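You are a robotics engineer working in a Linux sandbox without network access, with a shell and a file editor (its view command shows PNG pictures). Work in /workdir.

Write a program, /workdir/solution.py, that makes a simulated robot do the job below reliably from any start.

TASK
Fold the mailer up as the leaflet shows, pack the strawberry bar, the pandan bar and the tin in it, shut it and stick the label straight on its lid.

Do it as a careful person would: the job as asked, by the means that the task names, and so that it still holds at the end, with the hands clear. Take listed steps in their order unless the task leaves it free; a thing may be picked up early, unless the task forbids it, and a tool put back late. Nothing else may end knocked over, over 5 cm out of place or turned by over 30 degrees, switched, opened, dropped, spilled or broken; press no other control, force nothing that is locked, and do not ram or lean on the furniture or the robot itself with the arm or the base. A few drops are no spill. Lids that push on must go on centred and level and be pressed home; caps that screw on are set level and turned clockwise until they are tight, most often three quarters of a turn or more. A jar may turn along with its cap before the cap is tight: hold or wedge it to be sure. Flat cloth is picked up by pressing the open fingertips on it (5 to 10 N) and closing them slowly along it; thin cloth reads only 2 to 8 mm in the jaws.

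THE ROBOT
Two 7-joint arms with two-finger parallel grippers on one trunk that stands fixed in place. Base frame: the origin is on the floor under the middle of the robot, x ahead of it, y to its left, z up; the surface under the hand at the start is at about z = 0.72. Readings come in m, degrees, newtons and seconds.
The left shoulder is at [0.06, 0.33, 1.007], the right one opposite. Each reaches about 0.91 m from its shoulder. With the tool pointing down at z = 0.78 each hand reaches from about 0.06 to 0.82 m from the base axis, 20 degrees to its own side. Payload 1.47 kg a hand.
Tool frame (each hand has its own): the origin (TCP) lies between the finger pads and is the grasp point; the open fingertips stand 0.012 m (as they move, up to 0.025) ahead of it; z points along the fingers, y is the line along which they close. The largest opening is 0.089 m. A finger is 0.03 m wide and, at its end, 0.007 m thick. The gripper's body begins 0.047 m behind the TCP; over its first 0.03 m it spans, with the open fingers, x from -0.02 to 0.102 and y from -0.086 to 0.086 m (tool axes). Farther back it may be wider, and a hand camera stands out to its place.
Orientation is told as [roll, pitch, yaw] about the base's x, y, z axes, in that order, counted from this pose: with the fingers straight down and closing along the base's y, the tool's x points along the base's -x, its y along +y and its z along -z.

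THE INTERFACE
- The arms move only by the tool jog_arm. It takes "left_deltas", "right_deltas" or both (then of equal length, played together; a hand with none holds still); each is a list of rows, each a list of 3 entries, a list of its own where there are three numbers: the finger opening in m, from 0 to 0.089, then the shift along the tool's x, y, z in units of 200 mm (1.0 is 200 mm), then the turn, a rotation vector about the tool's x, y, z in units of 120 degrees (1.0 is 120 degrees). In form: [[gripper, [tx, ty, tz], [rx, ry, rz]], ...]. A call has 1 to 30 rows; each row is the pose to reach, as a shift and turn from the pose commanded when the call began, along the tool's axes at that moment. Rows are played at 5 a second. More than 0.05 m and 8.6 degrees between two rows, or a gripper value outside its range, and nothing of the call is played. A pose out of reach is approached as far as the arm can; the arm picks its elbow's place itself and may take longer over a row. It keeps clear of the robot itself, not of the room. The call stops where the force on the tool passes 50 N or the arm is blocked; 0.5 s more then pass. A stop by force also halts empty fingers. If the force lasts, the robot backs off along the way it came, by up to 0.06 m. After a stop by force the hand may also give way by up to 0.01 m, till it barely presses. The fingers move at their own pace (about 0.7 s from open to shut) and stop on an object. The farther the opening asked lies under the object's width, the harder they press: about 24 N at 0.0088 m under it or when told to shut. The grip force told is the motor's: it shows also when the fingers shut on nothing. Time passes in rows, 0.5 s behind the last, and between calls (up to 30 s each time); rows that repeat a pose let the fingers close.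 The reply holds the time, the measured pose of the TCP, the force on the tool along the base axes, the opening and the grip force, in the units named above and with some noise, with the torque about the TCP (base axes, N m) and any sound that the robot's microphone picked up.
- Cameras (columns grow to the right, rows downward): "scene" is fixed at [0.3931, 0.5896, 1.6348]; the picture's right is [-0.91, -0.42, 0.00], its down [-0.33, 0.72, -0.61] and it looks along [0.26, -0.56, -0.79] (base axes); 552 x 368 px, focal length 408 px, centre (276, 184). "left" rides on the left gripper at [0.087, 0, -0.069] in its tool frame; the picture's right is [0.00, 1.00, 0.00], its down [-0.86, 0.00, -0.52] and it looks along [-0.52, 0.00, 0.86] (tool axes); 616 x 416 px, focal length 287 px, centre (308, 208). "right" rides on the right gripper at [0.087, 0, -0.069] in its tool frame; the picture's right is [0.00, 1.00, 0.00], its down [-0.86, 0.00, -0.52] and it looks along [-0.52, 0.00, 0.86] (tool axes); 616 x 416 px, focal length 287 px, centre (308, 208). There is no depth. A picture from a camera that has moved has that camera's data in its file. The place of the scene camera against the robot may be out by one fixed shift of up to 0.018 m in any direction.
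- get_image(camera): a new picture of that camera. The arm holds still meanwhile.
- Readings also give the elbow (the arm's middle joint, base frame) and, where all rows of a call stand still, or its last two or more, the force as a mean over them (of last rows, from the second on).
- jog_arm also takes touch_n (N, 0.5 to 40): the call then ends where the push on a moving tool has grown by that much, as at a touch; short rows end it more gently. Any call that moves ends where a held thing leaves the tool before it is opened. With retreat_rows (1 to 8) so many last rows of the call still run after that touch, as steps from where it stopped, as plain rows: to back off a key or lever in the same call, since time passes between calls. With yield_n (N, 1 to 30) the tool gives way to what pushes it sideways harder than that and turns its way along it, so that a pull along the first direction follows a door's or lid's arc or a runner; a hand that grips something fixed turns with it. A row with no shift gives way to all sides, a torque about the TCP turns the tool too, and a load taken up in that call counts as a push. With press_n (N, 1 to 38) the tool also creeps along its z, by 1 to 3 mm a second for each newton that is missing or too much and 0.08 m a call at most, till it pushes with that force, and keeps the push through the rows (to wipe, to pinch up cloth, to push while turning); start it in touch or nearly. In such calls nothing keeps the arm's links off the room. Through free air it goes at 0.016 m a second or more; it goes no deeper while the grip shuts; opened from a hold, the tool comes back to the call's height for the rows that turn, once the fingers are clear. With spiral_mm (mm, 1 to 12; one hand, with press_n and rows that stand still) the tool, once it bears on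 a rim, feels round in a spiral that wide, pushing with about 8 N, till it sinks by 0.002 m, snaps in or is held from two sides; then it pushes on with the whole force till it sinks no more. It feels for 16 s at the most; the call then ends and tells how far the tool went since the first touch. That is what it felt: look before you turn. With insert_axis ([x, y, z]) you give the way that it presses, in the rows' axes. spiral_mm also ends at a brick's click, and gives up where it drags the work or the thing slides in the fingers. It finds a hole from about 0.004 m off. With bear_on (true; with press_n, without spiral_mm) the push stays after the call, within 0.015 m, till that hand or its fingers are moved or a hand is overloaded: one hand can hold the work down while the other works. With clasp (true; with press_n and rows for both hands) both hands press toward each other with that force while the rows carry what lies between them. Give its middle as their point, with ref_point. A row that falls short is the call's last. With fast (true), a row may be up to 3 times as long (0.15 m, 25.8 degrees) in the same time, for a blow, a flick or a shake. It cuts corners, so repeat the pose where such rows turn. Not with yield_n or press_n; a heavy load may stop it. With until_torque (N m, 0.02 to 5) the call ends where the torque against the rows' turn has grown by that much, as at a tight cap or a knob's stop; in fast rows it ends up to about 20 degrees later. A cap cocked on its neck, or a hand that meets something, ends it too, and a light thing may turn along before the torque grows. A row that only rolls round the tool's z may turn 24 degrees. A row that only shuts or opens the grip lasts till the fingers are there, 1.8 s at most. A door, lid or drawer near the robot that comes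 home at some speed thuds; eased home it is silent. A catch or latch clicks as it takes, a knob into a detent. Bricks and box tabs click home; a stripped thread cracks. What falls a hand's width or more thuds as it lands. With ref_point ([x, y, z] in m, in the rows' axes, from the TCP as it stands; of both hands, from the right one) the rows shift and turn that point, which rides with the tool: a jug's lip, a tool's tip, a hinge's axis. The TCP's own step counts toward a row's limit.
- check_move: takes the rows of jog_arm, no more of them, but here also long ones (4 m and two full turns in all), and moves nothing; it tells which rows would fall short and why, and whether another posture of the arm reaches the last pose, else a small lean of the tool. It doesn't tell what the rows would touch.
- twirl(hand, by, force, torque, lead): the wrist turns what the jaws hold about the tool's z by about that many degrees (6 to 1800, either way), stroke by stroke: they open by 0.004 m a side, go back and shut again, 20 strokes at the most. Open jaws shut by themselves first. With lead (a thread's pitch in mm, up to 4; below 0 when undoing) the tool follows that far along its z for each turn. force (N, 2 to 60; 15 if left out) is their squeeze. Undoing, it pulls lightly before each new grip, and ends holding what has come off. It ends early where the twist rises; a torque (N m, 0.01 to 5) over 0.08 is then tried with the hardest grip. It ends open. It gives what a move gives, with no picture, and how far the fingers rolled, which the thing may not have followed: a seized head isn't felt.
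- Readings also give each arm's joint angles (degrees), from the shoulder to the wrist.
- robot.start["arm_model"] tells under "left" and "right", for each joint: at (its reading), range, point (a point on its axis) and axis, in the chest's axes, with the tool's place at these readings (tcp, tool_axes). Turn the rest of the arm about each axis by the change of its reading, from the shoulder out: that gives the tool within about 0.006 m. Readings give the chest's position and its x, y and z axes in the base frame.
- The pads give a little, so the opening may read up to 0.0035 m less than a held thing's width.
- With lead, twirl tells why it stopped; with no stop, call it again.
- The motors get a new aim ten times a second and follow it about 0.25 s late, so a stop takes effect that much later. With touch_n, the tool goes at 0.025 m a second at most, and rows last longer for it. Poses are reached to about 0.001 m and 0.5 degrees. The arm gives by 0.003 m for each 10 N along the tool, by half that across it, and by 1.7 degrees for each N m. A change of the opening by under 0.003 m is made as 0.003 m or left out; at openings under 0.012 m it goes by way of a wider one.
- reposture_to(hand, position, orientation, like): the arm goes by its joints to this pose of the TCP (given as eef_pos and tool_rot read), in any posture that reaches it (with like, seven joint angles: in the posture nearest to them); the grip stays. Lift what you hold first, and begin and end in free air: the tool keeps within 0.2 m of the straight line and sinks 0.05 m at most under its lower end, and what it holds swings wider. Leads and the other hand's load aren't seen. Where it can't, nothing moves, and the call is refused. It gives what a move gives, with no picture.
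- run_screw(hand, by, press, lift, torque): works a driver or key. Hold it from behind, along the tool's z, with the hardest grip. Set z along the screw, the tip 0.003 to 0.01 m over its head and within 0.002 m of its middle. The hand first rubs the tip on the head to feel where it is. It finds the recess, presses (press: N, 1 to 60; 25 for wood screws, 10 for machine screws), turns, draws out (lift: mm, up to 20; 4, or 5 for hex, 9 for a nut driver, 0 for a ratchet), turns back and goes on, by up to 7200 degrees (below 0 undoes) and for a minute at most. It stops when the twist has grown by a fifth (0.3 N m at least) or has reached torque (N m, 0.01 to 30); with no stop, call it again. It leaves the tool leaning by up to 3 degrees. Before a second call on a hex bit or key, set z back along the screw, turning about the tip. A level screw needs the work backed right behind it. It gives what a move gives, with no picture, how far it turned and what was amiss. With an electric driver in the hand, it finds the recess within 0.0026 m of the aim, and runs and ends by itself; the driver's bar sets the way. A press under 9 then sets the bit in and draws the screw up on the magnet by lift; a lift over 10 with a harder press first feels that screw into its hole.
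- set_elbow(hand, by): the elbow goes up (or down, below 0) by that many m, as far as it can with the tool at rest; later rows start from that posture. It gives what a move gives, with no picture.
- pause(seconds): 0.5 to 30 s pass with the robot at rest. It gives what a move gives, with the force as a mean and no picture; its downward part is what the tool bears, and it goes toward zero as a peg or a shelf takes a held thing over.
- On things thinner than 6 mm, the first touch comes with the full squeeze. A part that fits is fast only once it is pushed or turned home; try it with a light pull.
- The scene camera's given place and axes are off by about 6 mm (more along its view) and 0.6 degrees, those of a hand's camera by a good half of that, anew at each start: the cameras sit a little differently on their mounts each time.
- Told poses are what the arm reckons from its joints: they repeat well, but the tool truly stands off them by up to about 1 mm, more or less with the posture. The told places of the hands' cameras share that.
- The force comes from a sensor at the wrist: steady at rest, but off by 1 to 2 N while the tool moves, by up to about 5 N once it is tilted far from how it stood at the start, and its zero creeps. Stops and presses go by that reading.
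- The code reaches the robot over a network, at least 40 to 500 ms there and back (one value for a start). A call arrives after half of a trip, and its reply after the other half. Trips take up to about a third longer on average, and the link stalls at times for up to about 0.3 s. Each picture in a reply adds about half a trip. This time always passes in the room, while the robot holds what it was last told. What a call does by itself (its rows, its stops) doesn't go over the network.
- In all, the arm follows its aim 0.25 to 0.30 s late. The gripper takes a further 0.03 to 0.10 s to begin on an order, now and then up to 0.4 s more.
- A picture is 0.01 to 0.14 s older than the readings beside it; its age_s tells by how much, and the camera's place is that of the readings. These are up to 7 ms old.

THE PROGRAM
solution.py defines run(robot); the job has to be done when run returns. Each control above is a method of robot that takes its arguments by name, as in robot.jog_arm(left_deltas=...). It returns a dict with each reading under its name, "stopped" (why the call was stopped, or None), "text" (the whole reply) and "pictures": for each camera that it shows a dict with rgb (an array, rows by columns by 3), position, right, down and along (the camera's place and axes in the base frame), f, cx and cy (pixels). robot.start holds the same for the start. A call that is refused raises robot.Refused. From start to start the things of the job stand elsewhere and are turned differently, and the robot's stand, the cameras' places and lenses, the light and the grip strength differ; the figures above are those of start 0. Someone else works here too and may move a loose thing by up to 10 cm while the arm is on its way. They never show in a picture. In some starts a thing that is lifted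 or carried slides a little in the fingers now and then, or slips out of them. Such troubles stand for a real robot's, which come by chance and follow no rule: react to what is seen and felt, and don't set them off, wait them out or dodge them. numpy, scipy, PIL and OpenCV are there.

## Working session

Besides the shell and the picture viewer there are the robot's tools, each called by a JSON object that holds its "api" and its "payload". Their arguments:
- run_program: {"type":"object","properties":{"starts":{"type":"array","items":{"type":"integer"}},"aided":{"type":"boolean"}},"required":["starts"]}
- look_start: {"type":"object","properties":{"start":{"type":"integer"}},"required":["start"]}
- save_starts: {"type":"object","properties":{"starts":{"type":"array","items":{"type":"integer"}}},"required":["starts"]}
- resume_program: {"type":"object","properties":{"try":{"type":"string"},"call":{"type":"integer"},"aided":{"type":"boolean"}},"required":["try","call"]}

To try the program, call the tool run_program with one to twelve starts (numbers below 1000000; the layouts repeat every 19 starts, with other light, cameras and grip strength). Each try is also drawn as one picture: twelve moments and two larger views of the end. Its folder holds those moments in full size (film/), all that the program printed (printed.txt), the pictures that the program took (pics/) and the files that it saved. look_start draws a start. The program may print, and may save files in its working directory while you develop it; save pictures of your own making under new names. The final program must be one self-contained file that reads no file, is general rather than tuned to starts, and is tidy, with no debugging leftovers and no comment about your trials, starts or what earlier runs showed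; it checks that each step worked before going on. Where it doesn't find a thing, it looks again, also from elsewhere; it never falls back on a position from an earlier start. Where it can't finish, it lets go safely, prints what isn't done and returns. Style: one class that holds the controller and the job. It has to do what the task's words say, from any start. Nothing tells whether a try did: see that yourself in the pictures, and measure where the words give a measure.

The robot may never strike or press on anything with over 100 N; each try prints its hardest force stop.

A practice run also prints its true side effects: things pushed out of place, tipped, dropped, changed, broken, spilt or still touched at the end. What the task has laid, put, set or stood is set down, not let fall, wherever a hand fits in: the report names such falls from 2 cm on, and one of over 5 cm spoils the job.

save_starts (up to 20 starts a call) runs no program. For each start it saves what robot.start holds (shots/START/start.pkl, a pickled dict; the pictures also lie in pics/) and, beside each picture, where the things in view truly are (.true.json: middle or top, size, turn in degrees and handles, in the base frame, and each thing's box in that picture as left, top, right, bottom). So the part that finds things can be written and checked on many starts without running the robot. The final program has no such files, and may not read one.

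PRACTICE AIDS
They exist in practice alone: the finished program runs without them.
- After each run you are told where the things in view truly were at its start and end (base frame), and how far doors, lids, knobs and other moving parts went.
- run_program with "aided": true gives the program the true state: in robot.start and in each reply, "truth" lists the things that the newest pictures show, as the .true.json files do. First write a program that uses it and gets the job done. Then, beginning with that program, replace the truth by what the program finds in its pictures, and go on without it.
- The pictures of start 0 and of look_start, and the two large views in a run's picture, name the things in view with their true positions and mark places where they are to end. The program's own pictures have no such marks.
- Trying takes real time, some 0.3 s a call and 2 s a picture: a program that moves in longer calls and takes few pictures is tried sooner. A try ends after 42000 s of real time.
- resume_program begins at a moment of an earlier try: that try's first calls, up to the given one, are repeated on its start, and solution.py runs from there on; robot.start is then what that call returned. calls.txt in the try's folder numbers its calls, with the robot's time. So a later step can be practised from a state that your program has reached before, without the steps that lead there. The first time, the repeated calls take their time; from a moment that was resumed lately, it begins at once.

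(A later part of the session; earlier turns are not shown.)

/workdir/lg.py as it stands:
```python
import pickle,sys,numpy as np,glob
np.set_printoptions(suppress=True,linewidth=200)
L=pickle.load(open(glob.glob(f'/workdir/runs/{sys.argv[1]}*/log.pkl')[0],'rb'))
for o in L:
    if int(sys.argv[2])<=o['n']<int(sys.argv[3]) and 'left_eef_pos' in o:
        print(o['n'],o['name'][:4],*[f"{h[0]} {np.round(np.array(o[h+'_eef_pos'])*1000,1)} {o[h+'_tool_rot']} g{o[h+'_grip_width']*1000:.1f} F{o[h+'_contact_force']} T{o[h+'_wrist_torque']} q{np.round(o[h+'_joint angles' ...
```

```bash
cd /workdir && cat core.py
```

```text
import re
from types import SimpleNamespace

import cv2
import numpy as np
from scipy.spatial.transform import Rotation

HANDS = ('left', 'right')
X, Y, Z = np.eye(3)
DOWN = np.diag([-1., 1., -1.])
HALF_TURN = np.diag([-1., -1., 1.])
JOINT_STIFFNESS = np.array([380., 450., 1500., 2500., 1500., 330., 1e4])
ARM, WRIST, WRIST_ASIDE = 628., 247., 76.
JOINT_STEP = 11.
OPEN = 89.
CLEAR = 330.


def sin(deg):
    return np.sin(np.radians(deg))


def cos(deg):
    return np.cos(np.radians(deg))


def ceiling(value):
    return int(np.ceil(value - 1e-3))


def compass(deg):
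    return np.array([cos(deg), sin(deg), 0.])


def turn(axis, deg):
    return cv2.Rodrigues(np.radians(deg) * np.asarray(axis, float))[0]


def tool(camera, lean_x=0., lean_y=0.):
    """Fingers down, the camera toward a compass angle, the wrist leaning toward +x and +y."""
    return turn(Y, lean_x) @ turn(X, -lean_y) @ turn(Z, camera - 180) @ DOWN


def finger_reach(opening):
    """How far the fingertips stand ahead of the TCP."""
    return np.sqrt(55. ** 2 - (opening / 2 - 9) ** 2) - 29.9


def pose(point, axes, opening=0., offset=(0, 0, 0)):
    """The pose (TCP, axes, opening) that puts a point, offset from between the fingertips, at point."""
    return np.asarray(point, float) - axes @ (offset + finger_reach(opening) * Z), axes, opening


def between(start, end, count):
    """Evenly spaced poses from just after one pose up to another, all with the latter's opening."""
    spin = Rotation.from_matrix(start[1].T @ end[1]).as_rotvec(degrees=True)
    return [(start[0] + part * (end[0] - start[0]), start[1] @ turn(spin, part), end[2])
            for part in np.arange(1, count + 1) / count]


def shifted(p, by):
    return p[0] + by, p[1], p[2]


def up(p, by):
    return shifted(p, by * Z)


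def opened(p, opening):
    return p[0], p[1], opening


def flipped(p):
    return p[0], p[1] @ HALF_TURN, p[2]


class Job:
    def __init__(self, robot):
        self.robot = robot
        self.reply = robot.start
        self.aim = {h: self.measured(h) for h in HANDS}
        self.chain = {h: self.read_chain(h) for h in HANDS}
        self.table = 720.
        self.held = {}
        self.cast = {}
        self.mount = {h: np.zeros(6) for h in HANDS}
        self.place, self.folds = None, {}
        self.edge, self.board, self.label = None, None, None
        self.loose, self.bar_sides = [], {}
        self.set_frame((0, 0, 0))

    # ---- frames and readings

    def set_frame(self, place, side=1):
        """Work in the frame at (x, y, yaw) on the table; side -1 mirrors it and swaps the hands."""
        self.origin = np.array([place[0], place[1], self.table])
        self.mirror = np.diag([1., side, 1.])
        self.axes = turn(Z, place[2]) @ self.mirror
        self.side = side
        self.near, self.far = HANDS[::side]

    def to_base(self, p):
        return self.origin + self.axes @ p[0], self.axes @ p[1] @ self.mirror, p[2]

    def to_frame(self, p):
        return self.axes.T @ (p[0] - self.origin), self.axes.T @ p[1] @ self.mirror, p[2]

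    def measured(self, hand):
        axes = Rotation.from_euler('xyz', self.reply[hand + '_tool_rot'], degrees=True).as_matrix() @ DOWN
        return 1000 * np.array(self.reply[hand + '_eef_pos']), axes, self.opening(hand)

    def opening(self, hand):
        return float(np.clip(1000 * self.reply[hand + '_grip_width'], 0, OPEN))

    def aimed(self, hand):
        return self.to_frame(self.aim[hand])

    def actual(self, hand):
        return self.to_frame(self.measured(hand))

    def force(self, hand):
        return self.axes.T @ self.reply[hand + '_contact_force']

    # ---- arm model

    def read_chain(self, hand):
        model, chest = self.robot.start['arm_model'][hand], np.array(self.robot.start['chest position'])
        axis = np.array(model['axis'])
        axis /= np.linalg.norm(axis, axis=1)[:, None]
        cross = np.array([np.cross(np.eye(3), a) for a in axis])
        return dict(at=np.radians(model['at']), limit=np.radians(model['range']), axis=axis, cross=cross,
                    cross2=cross @ cross, point=model['point'] + chest, tcp=model['tcp'] + chest,
                    axes=Rotation.from_matrix(np.array(model['tool_axes']).T).as_matrix())

    def forward(self, hand, q):
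        """TCP (m), tool axes, and each joint's point and axis at the joint angles q."""
        c = self.chain[hand]
        d = (q - c['at'])[:, None, None]
        turns = np.eye(3) + np.sin(d) * c['cross'] + (1 - np.cos(d)) * c['cross2']
        rot, shift, points, axes = np.eye(3), np.zeros(3), np.empty((7, 3)), np.empty((7, 3))
        for i in range(7):
            points[i], axes[i] = rot @ c['point'][i] + shift, rot @ c['axis'][i]
            rot = rot @ turns[i]
            shift = points[i] - rot @ c['point'][i]
        return rot @ c['tcp'] + shift, rot @ c['axes'], points, axes

    def inverse(self, hand, target, q, rest=None):
        """Joint angles near q that reach a base-frame pose, or None."""
        low, high = self.chain[hand]['limit'].T
        for _ in range(40):
            tcp, rot, points, axes = self.forward(hand, q)
            error = np.r_[target[0] / 1000 - tcp, 0.3 * Rotation.from_matrix(target[1] @ rot.T).as_rotvec()]
            jac = np.vstack([np.cross(axes, tcp - points).T, 0.3 * axes.T])
            inv = jac.T @ np.linalg.inv(jac @ jac.T + 1e-4 * np.eye(6))
            step = inv @ error
            if rest is not None:
                pull = 0.3 * (rest - q) * [0, 0, 1, 0, 0.3, 0, 0]
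                step += pull - inv @ (jac @ pull)
            size = np.abs(step).max()
            q = np.clip(q + step * min(1, 0.3 / (size + 1e-9)), low + 0.02, high - 0.02)
            if size < 3e-3:
                break
        return q if np.linalg.norm(error) < 0.003 else None

    def joint_pace(self, hand, rows, q):
        """The joint angles at the end of some rows, and the most degrees that a joint turns in one of them."""
        fastest = 0
        for row in rows:
            if (after := self.inverse(hand, row, q)) is not None:
                q, fastest = after, max(fastest, np.degrees(np.abs(after - q).max()))
        return q, fastest

    def posture(self, hand, path):
        """The most comfortable way to follow a path: its ease (degrees to spare) and first joint angles."""
        c = self.chain[hand]
        targets = [self.to_base(p) for p in path]
        away = targets[0][0] / 1000 - c['point'][0]
        heading = np.degrees(np.arctan2(away[1], away[0])) * c['axis'][0][2]
        best = -99., None
        for elbow, wrist in ((0, 0), (0, 80), (0, -80), (40, 60), (-40, -60), (40, -60), (-40, 60)):
            for spin in (-115, 0, 115):
                rest = np.radians([heading - elbow, 10, elbow, 115, wrist, 60, spin])
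                angles = [self.inverse(hand, targets[0], rest, rest)]
                while angles[-1] is not None and len(angles) < len(targets):
                    angles.append(self.inverse(hand, targets[len(angles)], angles[-1]))
                if angles[-1] is None:
                    continue
                q, limit = np.degrees(angles), np.degrees(c['limit'])
                ease = min(40, (q - limit[:, 0]).min(), (limit[:, 1] - q).min(), 1.5 * (178 - q[:, 3].max()),
                           q[:, 3].min() - 25)
                ease -= 0.05 * np.abs(q[:, [2, 4]]).max(0).sum()
                if ease > best[0]:
                    best = ease, q[0]
            if best[0] > 30:
                break
        return best

    def compliance(self, hand):
        """How many mm the tool gives for each newton on it."""
        tcp, _, points, axes = self.forward(hand, np.radians(self.reply[hand + '_joint angles']))
        jac = self.axes.T @ np.cross(axes, tcp - points).T
        return 1000 * (jac / JOINT_STIFFNESS) @ jac.T + 0.05 * np.eye(3)

    def overreach(self, hand, p):
        """The level shift toward the shoulder that a pose needs to be within easy reach."""
        tcp, axes, _ = self.to_base(p)
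        arm = tcp - WRIST * axes[:, 2] - 1000 * self.chain[hand]['point'][0]
        most = WRIST_ASIDE + np.sqrt(max(ARM ** 2 - arm[2] ** 2, 0))
        return self.axes.T @ (arm * [1, 1, 0]) * min(most / np.hypot(*arm[:2]) - 1, 0)

    def overhead(self, hand, p, height):
        """A pose raised to a height, and drawn in where the arm is too short for that."""
        over = up(p, max(0, height - p[0][2]))
        return shifted(over, self.overreach(hand, over))

    # ---- moves

    def call(self, name, **arguments):
        self.reply = getattr(self.robot, name)(**arguments)
        return self.reply

    def rows(self, paths, step, angle):
        """Cut the hands' paths (of equal length) into rows of at most step mm and angle degrees.

        Where joints would have to race, and the tool would stray from its line, the rows are made shorter.
        """
        last = {h: self.aim[h] for h in paths}
        joints = {h: np.radians(self.reply[h + '_joint angles']) for h in paths}
        rows = {h: [] for h in paths}
        for stage in zip(*paths.values()):
            goal, count = {h: self.to_base(p) for h, p in zip(paths, stage)}, 1
            for h in paths:
                spin = Rotation.from_matrix(last[h][1].T @ goal[h][1]).magnitude()
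                least = max(1, ceiling(np.linalg.norm(goal[h][0] - last[h][0]) / step), ceiling(np.degrees(spin) / angle))
                joints[h], fastest = self.joint_pace(h, between(last[h], goal[h], least), joints[h])
                count = max(count, least, ceiling(least * min(fastest / JOINT_STEP, 4)))
            for h in paths:
                rows[h] += between(last[h], goal[h], count)
            last = goal
        return rows

    def deltas(self, hand, rows):
        place, axes, _ = self.aim[hand]
        return [[float(g) / 1000, (axes.T @ (p - place) / 200).tolist(),
                 (Rotation.from_matrix(axes.T @ r).as_rotvec(degrees=True) / 120).tolist()] for p, r, g in rows]

    def follow(self, hand, *path, other=None, step=35, angle=7.5, settle=0, carrying=False, **options):
        """Follow the path (and the other hand its own); False where the robot stopped or fell short."""
        paths = {hand: path}
        if other:
            paths[HANDS[hand == 'left']] = other
        rows = {h: r + r[-1:] * settle for h, r in self.rows(paths, step, angle).items()}
        while rows[hand]:
            size = ceiling(len(rows[hand]) / ceiling(len(rows[hand]) / 22))
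            reply = self.call('jog_arm', **{h + '_deltas': self.deltas(h, r[:size]) for h, r in rows.items()}, **options)
            self.aim.update({h: r[size - 1] for h, r in rows.items()})
            if reply['stopped']:
                self.recover_aims(rows)
                if carrying or 'held thing left' not in reply['text']:
                    return False
                size = int(re.search(r'in row (\d+)', reply['text']).group(1))
                ahead = self.rows({h: [self.to_frame(r[size - 1])] for h, r in rows.items()}, step, angle)
                rows = {h: ahead[h] + r[size:] for h, r in rows.items()}
            elif 'out of reach' in reply['text'] or 'would meet' in reply['text']:
                self.aim.update({h: opened(self.measured(h), self.aim[h][2]) for h in rows})
                return False
            else:
                rows = {h: r[size:] for h, r in rows.items()}
        return True

    def move(self, hand, *path, **how):
        if not self.follow(hand, *path, **how):
            raise RuntimeError(f'the {hand} arm was stopped on its way')

    def recover_aims(self, moving):
        """A stop makes both arms aim where they stand: take that over, and restore a hold on the card."""
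        holds = {h: self.aimed(h) for h in self.held if h not in moving}
        self.aim = {h: opened(self.measured(h), self.aim[h][2]) for h in HANDS}
        stop = self.reply
        for h, at in holds.items():
            self.follow(h, at, step=5)
        self.reply = {**self.reply, 'text': stop['text']}

    def rise(self, hand, height=CLEAR):
        here = self.aimed(hand)
        if here[0][2] < height - 5:
            self.follow(hand, self.overhead(hand, here, height), step=45)

    def repose(self, hand, target, angles):
        """Go by the joints to a base-frame pose; False where the robot finds no way."""
        place, axes, _ = target
        try:
            self.call('reposture_to', hand=hand, position=(place / 1000).tolist(), like=angles.tolist(),
                      orientation=Rotation.from_matrix(axes @ DOWN).as_euler('xyz', degrees=True).tolist())
        except self.robot.Refused:
            return False
        self.aim[hand] = place, axes, self.aim[hand][2]
        if np.linalg.norm(self.measured(hand)[0] - place) > 10:
            self.recover_aims([hand])
            return False
        return True

    def park(self, hand):
        """Take a hand up and out to its side, into a known posture."""
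        sign = 1 if hand == 'left' else -1
        home = np.array([380., 400. * sign, self.table + CLEAR]), tool(0), 0.
        if np.linalg.norm(self.aim[hand][0] - home[0]) > 10:
            self.rise(hand)
            if not self.repose(hand, home, self.posture(hand, [self.to_frame(home)])[1]):
                self.follow(hand, self.to_frame((home[0], *self.aim[hand][1:])))

    def approach(self, hand, path, height=CLEAR):
        """Bring a hand high over the path's first pose, in a posture that can follow all of it."""
        over = self.overhead(hand, path[0], height)
        ease, angles = self.posture(hand, [over, *path])
        if angles is None:
            raise RuntimeError(f'the {hand} arm cannot reach its work')
        self.rise(hand, height)
        if not self.repose(hand, self.to_base(over), angles):
            self.park(hand)
            if not self.repose(hand, self.to_base(over), angles):
                raise RuntimeError(f'the {hand} arm finds no way to its work')
        return ease

    def touch(self, hand, goal, force=3, step=3):
        """Move toward goal until something is felt; the pose there, or None."""
        start = self.aimed(hand)[0]
        if self.follow(hand, goal, step=step, touch_n=force):
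            return None
        way = (goal[0] - start) / np.linalg.norm(goal[0] - start)
        stop = start + (self.actual(hand)[0] - start) @ way * way, *goal[1:]
        self.aim[hand] = self.to_base(stop)
        return stop

    def bear(self, hand, at, force, tries=3, leeway=1.5, along=np.eye(3)):
        """Aim past a pose until the force on the tool is the wanted one (along some directions)."""
        give = self.compliance(hand)
        offset = -give @ force
        for _ in range(tries):
            self.move(hand, shifted(at, offset), step=4, settle=1)
            error = along @ (force - self.force(hand))
            if np.linalg.norm(error) < leeway:
                break
            offset = offset - give @ error

    def hold_down(self, hand, at, force=28):
        """Pin the card to the table with closed fingertips."""
        at = self.touch(hand, up(at, -8), step=4)
        if at is None:
            raise RuntimeError('no card under the holding hand')
        self.held[hand] = at
        self.bear(hand, self.held[hand], force * Z, tries=7, leeway=3)

    def let_up(self, hand, by=30):
        at = self.held.pop(hand)
        self.move(hand, at, step=5)
        self.move(hand, up(at, by))

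    def withdraw(self):
        """After a setback: ease off, let go and draw both hands back along their fingers."""
        self.held = {}
        for hand in sorted(HANDS, key=lambda h: -self.aim[h][0][2]):
            here = self.actual(hand)
            self.aim[hand] = self.to_base(opened(self.aimed(hand), here[2]))
            if here[0][2] < CLEAR - 60:
                here = opened(here, min(OPEN, here[2] + 16))
                self.follow(hand, here, step=6, settle=2)
                self.follow(hand, shifted(here, 20 * Z - 70 * here[1][:, 2]), step=12)
            self.rise(hand)
```

```bash
cd /workdir && cat shape.py see.py flow.py
```

```text
def box(x0, x1, y0, y1):
    return [(x0, y0), (x1, y0), (x1, y1), (x0, y1)]


def grown(polygon, by):
    return polygon * (1 + by / np.abs(polygon).max(0))


def prism(polygon, low, high):
    return np.array([(x, y, z) for z in (low, high) for x, y in polygon], float)


def placed(solids, place, height):
    """Solids moved to (x, y, yaw) at a height."""
    axes = turn(Z, place[2]).T
    return [solid @ axes + [place[0], place[1], height] for solid in solids]


def footprint(polygon, place):
    return placed([prism(polygon, 0, 0)[:len(polygon)]], place, 0)[0]


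def within(point, place, rectangle):
    """Whether a point lies in a rectangle centred at (x, y, yaw)."""
    return bool((np.abs((point - place)[:2] @ turn(Z, place[2])[:2, :2]) < np.max(rectangle, 0)).all())


# The blank in mm: x toward the lid, y to the left. Each panel: parent, hinge point, hinge axis, outline.
def blank_panels():
    panels = {
        'floor': (None, (0, 0), X, box(-56.4, 56.4, -93, 93)),
        'front': ('floor', (-56.4, 0), Y, box(-131, -56.4, -90, 90)),
        'back': ('floor', (56.4, 0), -Y, box(56.4, 131.7, -90, 90)),
        'lid': ('back', (131.7, 0), -Y, box(131.7, 241.5, -82, 82)),
        'tuck': ('lid', (241.5, 0), -Y, [(241.5, -77.5), (290, -77.5), (304, -71.5), (310, -57.5),
                                         (310, 57.5), (304, 71.5), (290, 77.5), (241.5, 77.5)])}
    ear = [(58.5, 89.8), (129, 89.8), (127.5, 117), (113.5, 142), (58.5, 142)]
    for side, sign in (('left ', 1), ('right ', -1)):
        for name, parent, hinge, outline in (
                ('back ear', 'back', 89.8, ear),
                ('front ear', 'front', 89.8, [(-x, y) for x, y in ear]),
                ('outer', 'floor', 93, box(-57.5, 57.5, 93, 168.4)),
                ('top', side + 'outer', 168.4, box(-54, 54, 168.4, 175.2)),
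                ('inner', side + 'top', 175.2, [(-53.5, 175.2), (53.5, 175.2), (50.5, 248.5), (-50.5, 248.5)]),
                ('wing', 'lid', 81.8, [(134.5, 81.8), (235, 81.8), (212, 147.5), (180, 147.5), (160, 130), (144, 108)])):
            panels[side + name] = parent, (0, sign * hinge), sign * X, [(x, sign * y) for x, y in outline]
    return panels


PANELS = blank_panels()

# Lifting by an edge: fold angle, push on the edge (N), fingertip past the edge, yaw, pitch, roll, opening.
BACK_LIFT = [(5, 6, 6, -28, 6, 14), (12, 5.5, 6, -27, 8, 16), (22, 5, 6, -26, 10, 18), (35, 4, 7, -23, 10, 20),
             (50, 2, 8, -17, 10, 20), (65, 0, 10, -10, 10, 20), (80, 0, 13, -3, 10, 20), (90, 0, 15, 0, 5, 20)]
FRONT_LIFT = [(12, 6.5, 6, -9, 5, 14, 89), (20, 6.5, 6, -8, 7, 14, 89), (30, 6, 6, -7, 10, 12, 89),
              (40, 5, 7, -5, 12, 10, 89), (48, 4, 8, -3, 14, 8, 76), (55, 3, 9, -2, 14, 8, 60),
              (62, 2, 10, 0, 14, 8, 44), (70, 0, 11, 0, 14, 8, 28)]
SIDE_LIFT = [(5, 4.5, 6, -9, 5, 14, 89), (12, 4, 6, -9, 7, 14, 89), (22, 4, 6, -8, 10, 12, 89),
             (35, 3, 7, -6, 14, 10, 89), (50, 2, 8, -3, 18, 6, 75), (62, 0, 10, 0, 20, 3, 55),
             (74, 0, 12, 0, 20, 0, 35), (84, 0, 12, 0, 20, 0, 18)]
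# Bending the back wall over: fold angle, radius, fingertip past that, y, lean toward x, lean toward y.
BACK_CREASE = [(26, 180, 14, 120, 12, 24), (28, 164, 14, 120, 12, 24), (42, 164, 14, 120, 12, 24),
               (56, 164, 14, 120, 12, 24), (70, 164, 14, 120, 10, 24), (84, 164, 14, 120, 10, 24),
               (98, 146, 0, 116, 8, 24), (112, 142, 0, 108, 6, 22), (124, 136, 0, 92, 4, 18),
               (128, 115, 0, 66, 4, 12), (126, 88, 0, 50, 4, 8), (124, 63, 0, 40, 4, 6), (160, 62, 0, 40, 4, 6)]
# Sweeping an ear: angle round its hinge, radius, height, camera, lean toward x, lean toward y.
EAR_SWEEP = {
    1: [(-75.5, 75, 14, 0, 12, 44), (-68, 50, 14, 0, 12, 44), (-30, 46, 14, 0, 8, 44), (0, 45, 14, 0, 6, 44),
        (25, 45, 15, 0, 3, 44), (45, 45, 17, 3, 0, 45), (65, 45, 19, 6, -3, 46), (85, 44, 22, 10, -5, 46),
        (105, 44, 22, 14, -6, 46), (120, 44, 21, 17, -6, 46), (133, 44, 20, 20, -6, 46)],
    -1: [(-77, 80, 11, 0, -2, 18), (-68, 54, 11, 0, -8, 25), (-30, 46, 11, 0, -10, 28), (0, 45, 11, 0, -9, 28),
         (25, 45, 13, 4, -6, 28), (45, 45, 16, 10, -3, 30), (65, 45, 19, 18, 0, 32), (85, 44, 22, 26, 0, 34),
         (105, 44, 22, 32, 0, 36), (120, 44, 21, 36, 0, 38), (133, 44, 20, 38, 0, 40)]}


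def panel_frames(folds):
    """Each panel's rotation and shift from the flat blank, for the given fold angles."""
    frames = {None: (np.eye(3), np.zeros(3))}
    for name, (parent, hinge, axis, _) in PANELS.items():
        rot, shift = frames[parent]
        fold, pivot = turn(axis, folds.get(name, 0)), np.array([*hinge, 1.5])
        frames[name] = rot @ fold, shift + rot @ (pivot - fold @ pivot)
    return frames


def panel_point(folds, name, point):
    rot, shift = panel_frames(folds)[name]
    return rot @ point + shift


SLABS = {name: prism(panel[3], 0, 3) for name, panel in PANELS.items()}


def mailer_solids(folds):
    frames = panel_frames(folds)
    return [slab @ frames[name][0].T + frames[name][1] for name, slab in SLABS.items()]


def hook_axes(outward, aside, yaw, pitch, roll):
    """Fingers closing along a compass angle, the wrist leaning outward by pitch and aside by roll."""
    return turn(Z, outward - aside * yaw) @ turn(Y, pitch) @ turn(X, -aside * roll) @ tool(90)


def on_hinge(hinge, outward, aside, along, angle, radius, depth, yaw, pitch, roll, opening=OPEN):
    """The outer finger's trailing corner against the underside of a panel turned by angle about its hinge."""
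    point = (compass(outward) * (hinge + radius * cos(angle) + 1.5 * sin(angle)) + compass(outward + 90) * along
             + Z * (1.5 + radius * sin(angle) - 1.5 * cos(angle)))
    return pose(point, hook_axes(outward, aside, yaw, pitch, roll), opening, (14 * aside, opening / 2, -depth))


def on_wing(angle, radius, depth, yaw, pitch, roll, along=121):
    return on_hinge(56.4, 0, 1, along, angle, radius, depth, yaw, pitch, roll)


def on_front(*how):
    return flipped(on_hinge(56.4, 180, -1, -58, *how))


# Things to pack: the solid, its width, the fingertips' place along it and over its foot, the hand's lean, its x in the
# mailer, and how low it is brought (the tin stops short, lest the fingers spread the bars into the lid wings' way).
BAR = np.vstack([prism(box(-49.5, 49.5, -21, 21), 9, 9), prism(box(-45.3, 45.3, -18.5, 18.5), 0.5, 19)])
TIN = prism([26 * compass(angle)[:2] for angle in range(0, 360, 15)], 0, 25)
WAFER = SimpleNamespace(solid=BAR, width=42, ahead=-20, above=4.8, lean=-3, x=3, lowest=-4)
ITEMS = {'strawberry bar': WAFER, 'pandan bar': WAFER,
         'tin': SimpleNamespace(solid=TIN, width=52, ahead=0, above=14, lean=-7, x=-9, lowest=7)}
# How far from the mailer's middle a bar is set down, and how far it is pushed on toward a side wall.
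BAR_SET, BAR_HOME = 8., 52.


def grip_on(thing, place, foot):
    """The hand on a thing that lies at (x, y, yaw) and at the height foot."""
    point = [place[0], place[1], foot + thing.above] + thing.ahead * compass(place[2])
    return pose(point, turn(Z, place[2]) @ tool(180, thing.lean), thing.width)


# Sweeping a lid wing: fold angle, the hand's lean toward x and toward y.
WING_SWEEP = [(-22, 18, 25), (0, 18, 27), (30, 15, 35), (60, 5, 42), (90, -15, 40), (120, -32, 25), (140, -40, 12),
              (156, -42, 3)]


def against(point, normal, axes):
    """Closed fingertips set against a face, over a point of it."""
    return pose(point + normal * (np.abs(normal @ axes) @ [15.5, 6.5, 0]), axes)


def on_lid(lid, name, reach, y=0., tuck=0., height=0.):
    """A point of the lid's or the tuck flap's outer face, reach from its hinge, with the box folded up."""
    return panel_point({'back': 90, 'lid': lid, 'tuck': tuck}, name, (PANELS[name][1][0] + reach, y, height))


LABEL, LABEL_Y, FEEDER_HEIGHT = box(-46, 46, -50, 50), -18., 75.4


def on_label(opening, roll=0.):
    """The lower finger under the label's near left corner, bent up; the label lies about the origin."""
    bend, tip = turn(Y, 40), turn(X, roll)
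    point = [-15.3, 16.7, 0.5] + tip @ bend @ [-15, 18, 0]
    return pose(point, tip @ bend @ turn(Z, -12) @ tool(90, -90), opening, (0, -opening / 2, 0))


def viewpoint(target, distance, *how):
    """The pose at which the hand camera has the target in the middle of what the fingers leave free."""
    axes = tool(*how)
    return np.asarray(target, float) - axes @ [87 - distance * sin(19), 0, distance * cos(19) - 69], axes, 0.


def finger_solids(p):
    """The fingers and knuckles of a hand at a pose."""
    tcp, axes, opening = p
    gap, reach = opening / 2, finger_reach(opening)
    finger = np.vstack([prism(box(-16, 16, gap, gap + 7), reach, reach), prism(box(-19, 19, gap, gap + 28), reach - 56, reach - 38)])
    knuckles = prism(box(-20, 20, -52 - 0.41 * opening, 52 + 0.41 * opening), -60, reach - 54)
    return [solid @ axes.T + tcp for solid in (finger, finger * [1, -1, 1], knuckles)]


# Views for truing up a hand camera: distance, camera, lean toward x, lean toward y.
TRUING_VIEWS = [(440, 205, 0, 0), (400, -80, 0, 25), (400, 0, -25, 0), (380, 90, 0, 10)]
# Ways to bear on a side panel: camera, lean toward x, lean toward y. The last two need the lid lying flat.
DRAG_HOLDS = [(215, -8, 25), (180, -8, 25), (145, -8, 25), (180, 8, 8), (145, 8, 8)]
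# The share of a drag that is lost as the fingers creep over the card.
CREEP = 0.18
BOARD, FEEDER = box(-100, 100, -75, 75), box(-46, 97, -60, 60)

# Where each stage wants the mailer, seen from the left: the best (x, y, yaw), the leeway in each, the points that
# need the table under them, and the room that the hands need beside the feeder and beside the lower board.
SITES = {
    'back': ((400, 40, 12), (45, 90, 9), [(-42, -40), (-18, -205)], [(92, 275, 0, 165)], []),
    'front': ((480, -20, 0), (80, 80, 12), [(-150, 15), (-150, 60), (-32, -205)], [(-60, 60, -285, 0)], []),
    'side': ((455, -40, 0), (55, 70, 9), [(-58, 93), (-58, -93), (-32, 262)],
             [(-160, 230, 0, 275), (-110, 66, 0, 304)], [(-150, 150, 0, 227), (-32, 32, 0, 280)]),
    'pack': ((450, -20, -8), (45, 70, 14), [(-60, 96), (-60, -96), (-30, -220)], [], [(-130, 130, -215, 0)]),
    'shut': ((455, 20, 8), (35, 35, 5), [(-60, 96), (-60, -96)], [(-100, 100, -140, 0)], [])}
PICKING_ROOM = (-125, 125, -210, 210)


def clearance(places, side, polygon, rooms):
    """For each place, how far a polygon on the table stays from some rectangles that ride with the mailer."""
    corners = np.array(polygon)[:, :2]
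    points = np.linspace(corners, np.roll(corners, 1, 0), 8, endpoint=False).reshape(-1, 2) - places[:, None, :2]
    c, s = cos(places[:, 2:]), sin(places[:, 2:])
    x, y = c * points[..., 0] + s * points[..., 1], side * (c * points[..., 1] - s * points[..., 0])
    return np.min([np.maximum(np.maximum(x0 - x, x - x1), np.maximum(y0 - y, y - y1)).min(1)
                   for x0, x1, y0, y1 in rooms], 0)

    # ---- seeing

    def snap(self, hand):
        """A picture of a hand's camera, made ready for measuring."""
        self.call('pause', seconds=0.5)
        picture = self.picture(hand)
        cast = self.cast.setdefault(hand, colour_cast(picture['rgb']))
        axes = Rotation.from_matrix(np.transpose([picture[k] for k in ('right', 'down', 'along')])).as_matrix()
        view = SimpleNamespace(hand=hand, place=1000 * np.array(picture['position']), axes=axes, focal=picture['f'],
                               centre=np.array([picture['cx'], picture['cy']]), maps=colour_maps(picture['rgb'], cast),
                               known=np.ones(picture['rgb'].shape[:2], np.float32))
        view.place, view.axes = remounted(view, self.mount[hand])
        view.known -= cv2.dilate(silhouette(view, finger_solids(self.measured(hand))), np.ones((19, 19)))
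        return view

    def picture(self, hand):
        return self.robot.get_image(camera=hand)['pictures'][hand]

    def peer(self, hand, target, *how):
        """A picture of a target from a viewpoint."""
        at = viewpoint(target, *how)
        self.approach(hand, [at], min(CLEAR, at[0][2]))
        if self.aim[hand][2] > 0:
            self.move(hand, at)
        return self.snap(hand)

    def survey(self, attempt):
        """Find the blank, true up both hand cameras on its outline and note what stands round it."""
        views, outlines = [], [panel[3] for panel in PANELS.values()]
        self.stand_back()
        for side in (1, -1):
            self.set_frame((0, 0, 0), side)
            views.append(self.peer(self.near, (470 + 40 * attempt, 180 - 70 * attempt, 0), 560, 200))
            place, score = search(views, 'card', ground_points((480, 50), 500, 6, self.table + 2), outlines,
                                  [box(-150, 330, -170, 170), box(-80, 80, -270, 270)], range(-60, 61, 3))
            if score < 0.55:
                raise RuntimeError('the blank is not in sight')
            target = min(place[0] + 70, 520), max(side * place[1], -40), 0
            views += [self.peer(self.near, target, *how) for how in TRUING_VIEWS]
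            self.park(self.near)
        blank = mailer_solids({})

        def as_seen(values, view):
            origin, axes = remounted(view, values[3:9] if view.hand == 'left' else values[9:])
            return [(s - origin) @ axes @ view.axes.T + view.place for s in placed(blank, values, self.table)]

        values, support = refine(views, 'card', as_seen, [*place] + 12 * [0], [30, 30, 10] + 2 * [4, 4, 4, .5, .5, .5],
                                 (14, 10, 6, 4, 3, 3))
        self.S(f'survey {score:.2f} {support:.2f} {values.round(1)}')
        if support < 0.75:
            raise RuntimeError('the pictures of the blank do not agree')
        self.place = values[:3]
        for view in views:
            view.place, view.axes = remounted(view, values[3:9] if view.hand == 'left' else values[9:])
        self.mount = {'left': self.mount['left'] + values[3:9], 'right': self.mount['right'] + values[9:]}
        self.find_surroundings(views)

    def find_surroundings(self, views):
        """The table's front edge, the sample board and the label on its feeder."""
        points = ground_points(self.place - [150, 0, 0], 300, 2, self.table)
        shares = [sample(v.known * (1 - silhouette(v, self.mailer())), project(v, points)) for v in views]
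        light = sum(sample(v.maps['light'], project(v, points)) * share for v, share in zip(views, shares))
        profile = light.sum(0) / (sum(shares).sum(0) + 1)
        profile = np.maximum(profile, 0.5 * profile.max())[points[0, :, 0] < self.place[0] - 50]
        self.edge = points[0, 2 + np.argmax(profile[4:] - profile[:-4]), 0]
        self.board, score = search(views, 'board', ground_points(self.place + [150, -300, 0], 330, 5, self.table + 6),
                                   [BOARD], [grown(BOARD, 20)], range(0, 180, 5))
        self.S(f'edge {self.edge:.0f} board {self.board.round()} {score:.2f}')
        if score < 0.4:
            raise RuntimeError('the sample board is not in sight')
        self.label = self.find_label(views, self.place + [170, 300, 0], 330)

    def find_label(self, views, near, reach, kind='label', frame=(box(-22, 95, -59, 59), LABEL)):
        """The white label, framed by its dark feeder or by other polygons."""
        height = self.table + FEEDER_HEIGHT
        place, score = search(views, kind, ground_points(near, reach, 4, height), [LABEL], frame, range(-44, 45, 4))
        place, support = refine(views, kind, lambda v, _: placed([prism(LABEL, 0, 0.2)], v, height), place, (5, 5, 8),
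                                (6, 4, 3, 3))
        self.report_label(place, score, support)
        if score < 0.4:
            raise RuntimeError('the label is not where it should be')
        return place

    def mailer(self):
        return placed(mailer_solids(self.folds), self.place, self.table)

    def look(self, expected=None):
        """Measure the mailer's place and folds from both sides; the folds just worked on may be at any angle."""
        for attempt in range(3):
            views = []
            for hand in HANDS:
                self.rise(hand)
            for side in (1, -1):
                self.set_frame((*self.place[:2], 0), side)
                views.append(self.peer(self.near, (10, 20, 70), 400 + 40 * attempt, 190 + 10 * attempt, 8, 28))
            for aside in (0 * X, *(70 * compass(angle) for angle in range(0, 360, 60))):
                place, folds, support = measure_mailer(views, self.place + aside, self.folds, expected or {}, self.table)
                if support > 0.45:
                    self.place, self.folds = place, folds
                    self.report(views, folds, support, expected)
                    return
            self.report(views, folds, support, expected)
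        raise RuntimeError('the mailer does not look as it should')

    # ---- placing the mailer

    def best_place(self, stage, side):
        """The cheapest place for a stage, by the arms' comfort and the room there and on the way; and its cost."""
        ideal, leeway, supports, tall, low = SITES[stage]
        flat = self.folds.get('back', 0) < 70
        if self.folds.get('front', 0) < 70:
            supports = supports + [(10, 150), (10, -150)]
        grid = np.mgrid[330:self.place[0] + 30 if flat else 620:12, -170:210:12, -24:25:4].reshape(3, -1).T
        places = np.vstack([self.place, grid])
        cost = (((places * [1, side, side] - ideal) / leeway) ** 2).sum(1)
        cost[1:] += 0.9
        margin = np.r_[4, np.full(len(grid), 12)]
        for x, y in supports:
            cost += np.maximum(self.edge + margin - places[:, 0] - x * cos(places[:, 2]) + side * y * sin(places[:, 2]), 0)
        if stage == 'side':
            cost += np.maximum(205 - clearance(places, side, [(60, 330 * side)], [(-150, -120, 225, 245)]), 0) ** 2 / 50
        feeder, board = footprint(FEEDER, self.label), footprint(BOARD, self.board)
        for polygon, height, rooms in [(feeder, 80, tall), (board, 35, low)] + [(p, 35, [PICKING_ROOM]) for p in self.loose]:
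            card = [(*np.sort(s[:, 0])[[0, -1]], *np.sort(side * s[:, 1])[[0, -1]])
                    for s in mailer_solids(self.folds) if s[:, 2].min() < height]
            cost += np.maximum(12 - clearance(places, side, polygon, card + rooms), 0) ** 2 / 25
            for part in (0.33, 0.66):
                cost += np.maximum(4 - clearance(self.place + part * (places - self.place), side, polygon, card), 0) ** 2 / 25
        return places[np.argmin(cost)], cost.min()

    def make_room(self, stage, *sides):
        """Move the mailer where a stage is best done, from the better of the sides, and work in that frame."""
        side = min(sides, key=lambda s: self.best_place(stage, s)[1])
        for _ in range(2):
            place, cost = self.best_place(stage, side)
            self.S(f'room {stage} {side} {self.place.round()} -> {place.round()} cost {cost:.1f}')
            if np.allclose(place, self.place):
                break
            (self.carry if self.folds.get('front', 0) > 70 else self.drag)(place)
            self.place = place
            self.look()
        self.set_frame(self.place, side)

    def drag(self, place):
        """Slide the mailer to (x, y, yaw) under both hands, which bear on its flat side panels."""
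        ends, place = {}, place + CREEP * (place - self.place)
        for side in (1, -1):
            room = clearance(np.array([self.place, place]), side, footprint(FEEDER, self.label), [(-60, 50, 120, 245)])
            options = []
            for how in DRAG_HOLDS[:3 if self.folds.get('back', 0) > 20 else None]:
                start = pose([np.interp(room.min(), (-20, 10), (-30, 10)), 150, 5], tool(*how))
                self.set_frame(place, side)
                end = self.to_base(start)
                self.set_frame(self.place, side)
                ease = self.posture(self.near, [up(start, 300), up(start, 70), start, self.to_frame(end)])[0]
                options.append((ease - how[1], start, end))
            _, start, end = max(options, key=lambda option: option[0])
            self.approach(self.near, [start, self.to_frame(end)])
            ends[self.near] = self.to_base(start), end
        self.set_frame((0, 0, 0))
        start, end = ({h: self.to_frame(ends[h][i]) for h in HANDS} for i in (0, 1))
        self.move('left', up(start['left'], 10), other=[up(start['right'], 10)], step=45)
        for hand in HANDS:
            self.hold_down(hand, start[hand], 13)
        sunk = {h: self.aimed(h)[0] - start[h][0] for h in HANDS}
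        self.held = {}
        self.move('left', shifted(end['left'], sunk['left']), other=[shifted(end['right'], sunk['right'])], step=12, angle=3, settle=1)
        self.S('dragged')
        self.move('left', up(end['left'], 10), other=[up(end['right'], 10)], step=8)

    def carry(self, place):
        """Move the mailer to (x, y, yaw) by its upright front wall."""
        grip, options = pose([-56.4, 0, 48], tool(90)), []
        for side in (1, -1):
            self.set_frame(place, side)
            end = self.to_base(grip)
            self.set_frame(self.place, side)
            end = self.to_frame(end)
            options.append((self.posture(self.near, [up(grip, 300), grip, end])[0], side, end))
        _, side, end = max(options, key=lambda option: option[0])
        self.set_frame(self.place, side)
        hand = self.near
        self.park(self.far)
        self.approach(hand, [grip, end])
        self.move(hand, opened(up(grip, 70), 44), step=45)
        self.move(hand, opened(grip, 44), step=20)
        self.move(hand, grip, settle=1)
        self.move(hand, up(grip, 1), up(end, 1), end, step=10, angle=3)
        self.move(hand, opened(end, 30), opened(up(end, 60), 30))

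    # ---- the job

    def persist(self, step, *arguments, tries=3):
        """Repeat a step that ends in a setback; it is told the number of its attempt."""
        for attempt in range(tries):
            try:
                return step(*arguments, attempt)
            except RuntimeError as setback:
                if attempt == tries - 1:
                    raise
                print(f'Trying again: {setback}.')
                self.withdraw()

    def work(self, action, *arguments, **wanted):
        """Work on the mailer and look at it, until each named fold has its least angle; the other is the usual one."""
        for _ in range(5):
            try:
                action(*arguments)
            except RuntimeError as setback:
                print(f'Looking again: {setback}.')
                self.withdraw()
            self.look({name: usual for name, (_, usual) in wanted.items()})
            short = [name for name, (least, _) in wanted.items() if self.folds[name] < least]
            if not short:
                return
        raise RuntimeError(f'the {short[0]} fold does not hold')

    def fold_back(self):
        self.work(self.raise_back, back=(27, 34))
        self.work(self.crease_back, back=(87, 95), lid=(-20, 0), tuck=(-60, 0),
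                  **{f'{hand} back ear': (-90, -37) for hand in HANDS})

    def fold_front(self):
        self.work(self.raise_front, front=(28, 35))
        self.work(self.crease_front, front=(87, 93), **{f'{hand} front ear': (-90, -32) for hand in HANDS})

    def fold_next_side(self):
        """Ears in and the wall rolled over them, on the open side that lies better."""
        side = min((s for s in (1, -1) if self.folds.get(HANDS[s < 0] + ' inner', 0) < 60),
                   key=lambda s: self.best_place('side', s)[1])
        name = HANDS[side < 0]
        self.work(self.fold_ears, side, **{f'{name} {end} ear': (60, 80) for end in ('back', 'front')})
        self.work(self.fold_side, side, **{f'{name} {part}': (75, 90) for part in ('outer', 'top', 'inner')})

    def pack_all(self):
        self.make_room('pack', 1)
        for item in ITEMS:
            self.persist(self.pack, item, tries=7)
        self.look()

    def shut(self):
        self.make_room('shut', -1)
        for side in (1, -1):
            self.work(self.fold_wing, side, **{HANDS[side < 0] + ' wing': (86, 92)})
        self.work(self.shut_lid, lid=(70, 90), tuck=(72, 89))
        self.press_lid()

    def fetch_label(self, _):
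        self.peel_label()
        self.lay_label()

    def stick_label(self):
        self.persist(self.fetch_label)
        self.press_label()
        off, askew = self.label_error()
        if np.linalg.norm(off) > 12 or abs(askew) > 5:
            raise RuntimeError('the label sticks askew')

    def steps(self):
        return {'find the blank': lambda: self.persist(self.survey), 'fold up the back wall': self.fold_back,
                'fold up the front wall': self.fold_front, 'lock one side wall': self.fold_next_side,
                'lock the other side wall': self.fold_next_side, 'pack the bars and the tin': self.pack_all,
                'shut the lid': self.shut, 'stick the label on straight': self.stick_label}

    def do(self):
        steps = self.steps()
        for done, step in enumerate(steps.values()):
            try:
                step()
            except (RuntimeError, self.robot.Refused) as trouble:
                print(f'Giving up: {trouble}. Not done: {", ".join(list(steps)[done:])}.')
                self.withdraw()
                break
        self.stand_back()
```

```bash
cd /workdir && python3 lg.py 075_start86 596 612 left; tail -30 runs/075_start86/trace.txt; cat dry2.py
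```

```text
596 jog_ l [411.4  -9.6 818.4] [0.0, 0.0, -97.2] g0.0 F[0.3, -0.5, 1.4] T[0.05, 0.01, 0.0] q[ 44  16   0 123   0  41 127]
597 jog_ l [410.9  -9.2 851.2] [0.0, 0.0, -97.2] g0.0 F[-0.1, -0.1, -0.1] T[0.0, -0.02, 0.0] q[ 44  12   0 122   0  46 127]
598 repo l [410.9  -9.4 851.1] [0.0, 0.0, -97.2] g0.0 F[-0.5, -0.3, -0.1] T[0.04, -0.09, 0.0] q[ 44  12   0 122   0  46 127]
599 jog_ l [ 411.1   -9.4 1007.5] [0.0, 0.0, -97.1] g0.0 F[0.0, -0.5, -0.4] T[0.06, -0.01, -0.01] q[ 43   2   1 108   0  70 127]
600 repo l [ 338.7  506.9 1008.5] [-2.0, -4.6, 20.1] g0.0 F[0.0, -0.3, -0.1] T[0.04, -0.01, 0.0] q[-95 -50  44 138  37  82 133]
601 paus l [ 338.7  506.9 1008.6] [-1.9, -4.6, 20.1] g0.0 F[-0.1, -0.5, -0.1] T[0.07, -0.02, 0.0] q[-95 -50  44 138  37  82 133]
603 jog_ l [ 338.8  507.  1050.3] [-1.9, -4.7, 20.1] g0.0 F[-0.1, -0.2, -0.1] T[0.04, -0.02, 0.0] q[-95 -49  41 132  34  87 134]
604 repo l [ 287.2  541.5 1050.3] [50.8, -7.6, -55.1] g0.0 F[0.9, -2.2, -0.6] T[0.24, 0.0, 0.28] q[-67 -77  12 172  51  48  46]
605 jog_ l [280.1 534.4 979.9] [50.8, -7.7, -55.3] g30.0 F[0.8, -2.1, -0.9] T[0.23, -0.01, 0.26] q[ -11 -116  -64  181  -78   66  118]
607 jog_ l [279.6 534.4 979.9] [50.6, -7.6, -55.1] g45.9 F[0.7, -1.9, -0.8] T[0.22, -0.02, 0.24] q[ -11 -116  -63  181  -78   66  118]
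608 jog_ l [ 232.   508.5 1044.4] [50.6, -7.6, -55.0] g45.9 F[0.9, -2.0, -1.1] T[0.25, -0.04, 0.26] q[ -19 -116  -32  176  -40   68  107]
609 jog_ l [ 232.3  508.6 1050.4] [50.6, -7.6, -55.0] g45.9 F[0.9, -1.9, -0.9] T[0.21, -0.01, 0.24] q[ -20 -114  -31  176  -37   67  106]
610 repo l [ 324.4  545.9 1008.6] [-1.8, -4.7, 20.1] g45.9 F[0.1, -0.7, -0.1] T[0.1, 0.0, 0.01] q[-101  -46   45  136   36   80  128]
611 jog_ l [ 324.2  545.8 1008.7] [-1.7, -4.8, 20.1] g0.0 F[0.0, -0.4, -0.1] T[0.07, -0.02, 0.0] q[-101  -46   44  136   36   80  128]
481 spot pan [449. -79. 173.] 0.79 0.85 err [ 0.1 -0.7]: F -0.3 0.3 -0.5 g 0/22 | 
484 spot tin [ 653. -255.    0.] 0.87 1.00 err [0.8 0.5]: F -0.4 0.4 -0.5 g 0/21 |  | 450 -27 1 -98.0 t0
488 spot tin [ 652. -255.    1.] 0.75 0.93 err [0.1 0.8]: F -0.4 0.6 -0.5 g 76/0 |  | 450 -27 1 -98.0 t0
492 grip: F -0.3 0.6 -0.4 g 52/18 |  | 450 -27 1 -98.0 t0
493 lifted: F -0.5 0.4 -0.9 g 52/18 |  | 450 -27 1 -98.0 t0
497 low: F -0.4 0.1 -0.9 g 52/17 | 
498 down 7.0: F -0.4 0.6 -1.1 g 52/17 | 
505 ring 0.86: F -0.1 -0.2 0.1 g 0/22 | 
look@511 s0.97 err [0.4 0.9 0.4] 
== shut @511 t=989
511 room shut -1 [450. -26.  -8.] -> [450. -26.  -8.] cost 0.1
521 peak: F -0.6 -0.8 -0.2 g 0/23 | Lw=154
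look@534 s0.89 err [-1.3  0.2  0.5] Lw=91(90)
543 peak: F -0.9 -0.1 -1.0 g 0/22 | Lw=90 Rw=155
look@556 s0.93 err [-0.6  0.7  0.6] Rw=93(91)
566 tuck 96: F -2.5 1.6 -0.2 g 3/25 | Rw=91 tuck=94
569 tuck rest: F -2.1 -0.0 -0.2 g 50/0 | 
574 112: F -1.2 0.6 3.3 g 80/2 | lid=4 tuck=106
578 60: F -2.1 1.2 3.0 g 48/3 | lid=57 tuck=112
579 73: F 2.0 1.6 1.7 g 69/2 | lid=70 tuck=104
580 86: F -0.1 -0.1 1.3 g 72/1 | lid=84 tuck=95
581 90: F 0.5 0.2 1.4 g 72/1 | lid=88 tuck=92
look@593 s0.99 err [-0.7  0.6 -0.4] lid=88(88) tuck=89(92)
596 pressed -3.0: F 0.4 0.5 1.4 g 0/22 | lid=92 tuck=88
== label @597 t=1193
602 label [352.6 549.6  44.2] 0.55 0.05 err [-321.4  185.6   22.2]
  !605 left hand out of reach, approached as far as the arm can: row 3 (row 3: joint 2, 4 at its end (1 is at the shoulder); short by 0.028 m and 0.0 degrees)
605 STOP: F -0.9 -2.1 -0.9 g 30/0 |  | -330 -480 1 -97.0 t0
613 label [355.1 561.2  59.7] 0.52 0.26 err [-318.9  197.2   37.7]
617 label [352.7 565.3  60.1] 0.52 0.24 err [-321.3  201.3   38.1]
import sys,pickle,inspect,time
M={}; exec(open('/workdir/model.py').read(),M)
exec(open('/workdir/job.py').read())
np.set_printoptions(suppress=True,linewidth=200)
rep=lambda *a:0
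class FakeRobot:
    class Refused(Exception): pass
    def __init__(s): s.start=pickle.load(open('/workdir/shots/8/start.pkl','rb'))
SKIP={'move','follow','touch','bear','hold_down','let_up','rise','approach','peer','overbend','glimpses'}
class Dry(Job):
    def __init__(s,L):
        Job.__init__(s,FakeRobot()); s.L=L; s.place,s.label,s.board,s.edge=L['place'].copy(),L['label'],L['board'],L['edge']
        s.q={h:np.radians(s.reply[h+'_joint angles']) for h in HANDS}; s.bad={}; s.rooms=[]; s.items=dict(L['items']); s.y={}
        s.mount={}; s.stand_back()
    def where(s):
        f=sys._getframe(1)
        while f.f_code.co_name in SKIP|{'flag','where','repose','<listcomp>','<genexpr>'}: f=f.f_back
        return f.f_code.co_name
    def flag(s,kind,h,v):
        k=(s.where(),h[0],kind)
        if k not in s.bad or v<s.bad[k][0]: s.bad[k]=(round(v),s.place.round().astype(int).tolist())
    def S(s,t,*a):
        if t.startswith('room'):
            t=t.split(' ',1)[1]; a,b=t.split(' [')[0],t.split('-> ')[1]; t=a+re.sub(r'\.? +|\.(?=\])',' ',b).replace('[ ','[').replace(' ]',']')
            if not s.rooms or s.rooms[-1].split('cost')[0]!=t.split('cost')[0]: s.rooms.append(t)
    def repose(s,h,target,angles): s.aim[h]=target[0],target[1],s.aim[h][2]; s.q[h]=np.radians(angles); return True
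    def approach(s,h,path,*a):
        e=Job.approach(s,h,path,*a)
        if e<-2: s.flag('ease',h,e)
    def follow(s,hand,*path,other=None,**k):
        paths={hand:path}
        if other: paths[HANDS[hand=='left']]=other
        for h,rows in s.rows(paths,30,10).items():
            for p in rows:
                D=np.linalg.norm(p[0]-WRIST*p[1][:,2]-1000*s.chain[h]['point'][0])
                if D<205: s.flag('near',h,D)
                q=s.inverse(h,p,s.q[h])
                if q is None: (D<230 or D>690) and s.flag('ik',h,-D)
                else: s.q[h]=q
                if p[0][2]<s.table+200:
                    P=M['hand_pts'](round(p[2]/10)*10)[0][::3]@p[1].T+p[0]
                    for n,at,b in [('feeder',s.label,[(-46,97),(-60,60),(0,77)])]+[(n[:3],at,[(-50,50),(-21,21),(0,25)] if n!='tin' else [(-24,24),(-24,24),(0,31)]) for n,at in s.items.items()]:
                        d=M['box_sd'](np.array(b,float),(P-[*at[:2],s.table])@turn(Z,at[2])).min()
                        if d<8 and s.where() not in('peel_label','pick_up','take'): s.flag(n,h,d)
                    if P[:,0].max()>s.edge+505: s.flag('back',h,s.edge+505-P[:,0].max())
            s.aim[h]=rows[-1]
        return True
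    def touch(s,h,goal,force=3,step=3):
        s.move(h,up(goal,6)); return None if force==8 else up(goal,6)
    def bear(s,*a,**k): pass
    def measured(s,h): return s.aim[h] if hasattr(s,'aim') else Job.measured(s,h)
    def force(s,h): return np.array([0,0,3.])
    def compliance(s,h): return 0.1*np.eye(3)
    def snap(s,h): return SimpleNamespace(known=1)
    def look(s,expected=None):
        for h in HANDS: s.rise(h)
        if FULL:
            for side in (1,-1):
                s.set_frame((*s.place[:2],0),side); s.peer(s.near,(10,20,70),400,190,8,28)
        s.folds={**s.folds,**(expected or {})}
    def spot(s,item,*a): return s.items[item]
    def pick_up(s,item,grip,k): Job.pick_up(s,item,grip,k); del s.items[item]
    def put(s,item,way): Job.put(s,item,way); s.y[item]=way*BAR_HOME
    def packed_at(s,item): return s.y.get(item)
    def holds(s,i): return True
    def slip(s,*a): return 0,0,0
    def find_label(s,*a): return s.label
    def label_error(s): s.set_frame(s.place); s.peer('right',(0,LABEL_Y,77),300,-90,8,-20); return np.zeros(3),0
    def withdraw(s): raise SystemExit('setback')
    def work(s,action,*a,**w):
        try: action(*a)
        except RuntimeError as e: s.bad[(action.__name__,'',str(e)[:28])]=(0,s.place.round().astype(int).tolist()); s.held={}
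        s.look({n:u for n,(_,u) in w.items()})
    def persist(s,step,*a,tries=3):
        try: step(*a,0)
        except RuntimeError as e: s.bad[(step.__name__,'',str(e)[:28])]=(0,s.place.round().astype(int).tolist()); s.held={}
def synth(seed):
    r=np.random.default_rng(seed); edge=r.choice([232,232,232,282,332,382])
    while 1:
        m=np.array([edge+r.uniform(112,190),r.uniform(-25,162),r.uniform(-30,30)]); lab=np.array([m[0]+r.uniform(108,238),m[1]+r.uniform(224,367),r.uniform(-30,30)])
        b=np.array([m[0]+r.uniform(88,260),m[1]-r.uniform(244,374),r.choice([90,90,90,0])+r.uniform(-25,25)])
        card=[(*np.sort(s[:,0])[[0,-1]],*np.sort(s[:,1])[[0,-1]]) for s in mailer_solids({})]
        if all(clearance(m[None],1,placed([prism(p,0,0)[:4]],at,0)[0],card)[0]>20 for p,at in((FEEDER,lab),(BOARD,b))) and max(lab[0],b[0])<edge+415 and b[0]<740 and lab[0]<745: break
    return dict(place=m,label=lab,board=b,edge=edge,items=None)
def layout(i):
    L=pickle.load(open('/workdir/lay.pkl','rb')).get(i) or synth(i)
    if L['edge'] is None: L['edge']=max(e for e in(232,282,332,382) if e<L['place'][0]-105)
    if L['board'] is None: it=L['items']; L['board']=np.r_[(it['tin'][:2]*2+it['strawberry bar'][:2]+it['pandan bar'][:2])/4,it['pandan bar'][2]%180]
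    if L['items'] is None:
        b=L['board']; s=1 if i%2 else -1; L['items']={n:np.r_[b[:2]+turn(Z,b[2])[:2,:2]@[s*x,y],b[2]] for n,x,y in(('strawberry bar',-40,37),('pandan bar',-40,-37),('tin',68,0))}
    return L
FULL=0
if __name__=='__main__':
    a,b=map(int,sys.argv[1].split(':'))
    for i in eval(sys.argv[2]):
        L=layout(i); c=Dry(L); t=time.time()
        for step in list(c.steps().values())[a:b]:
            try: step()
            except RuntimeError as e: print('  X',e)
        print(i,f"e{L['edge']:.0f}",' '.join(c.rooms).replace('cost ','') if len(sys.argv)>3 else '',flush=True)
        G={}
        for k,v in c.bad.items(): G.setdefault(str(v[1]),[]).append(f"{' '.join(k)} {v[0]}")
        for k,v in G.items(): print('    ',k,'; '.join(v)[:260],flush=True)
```

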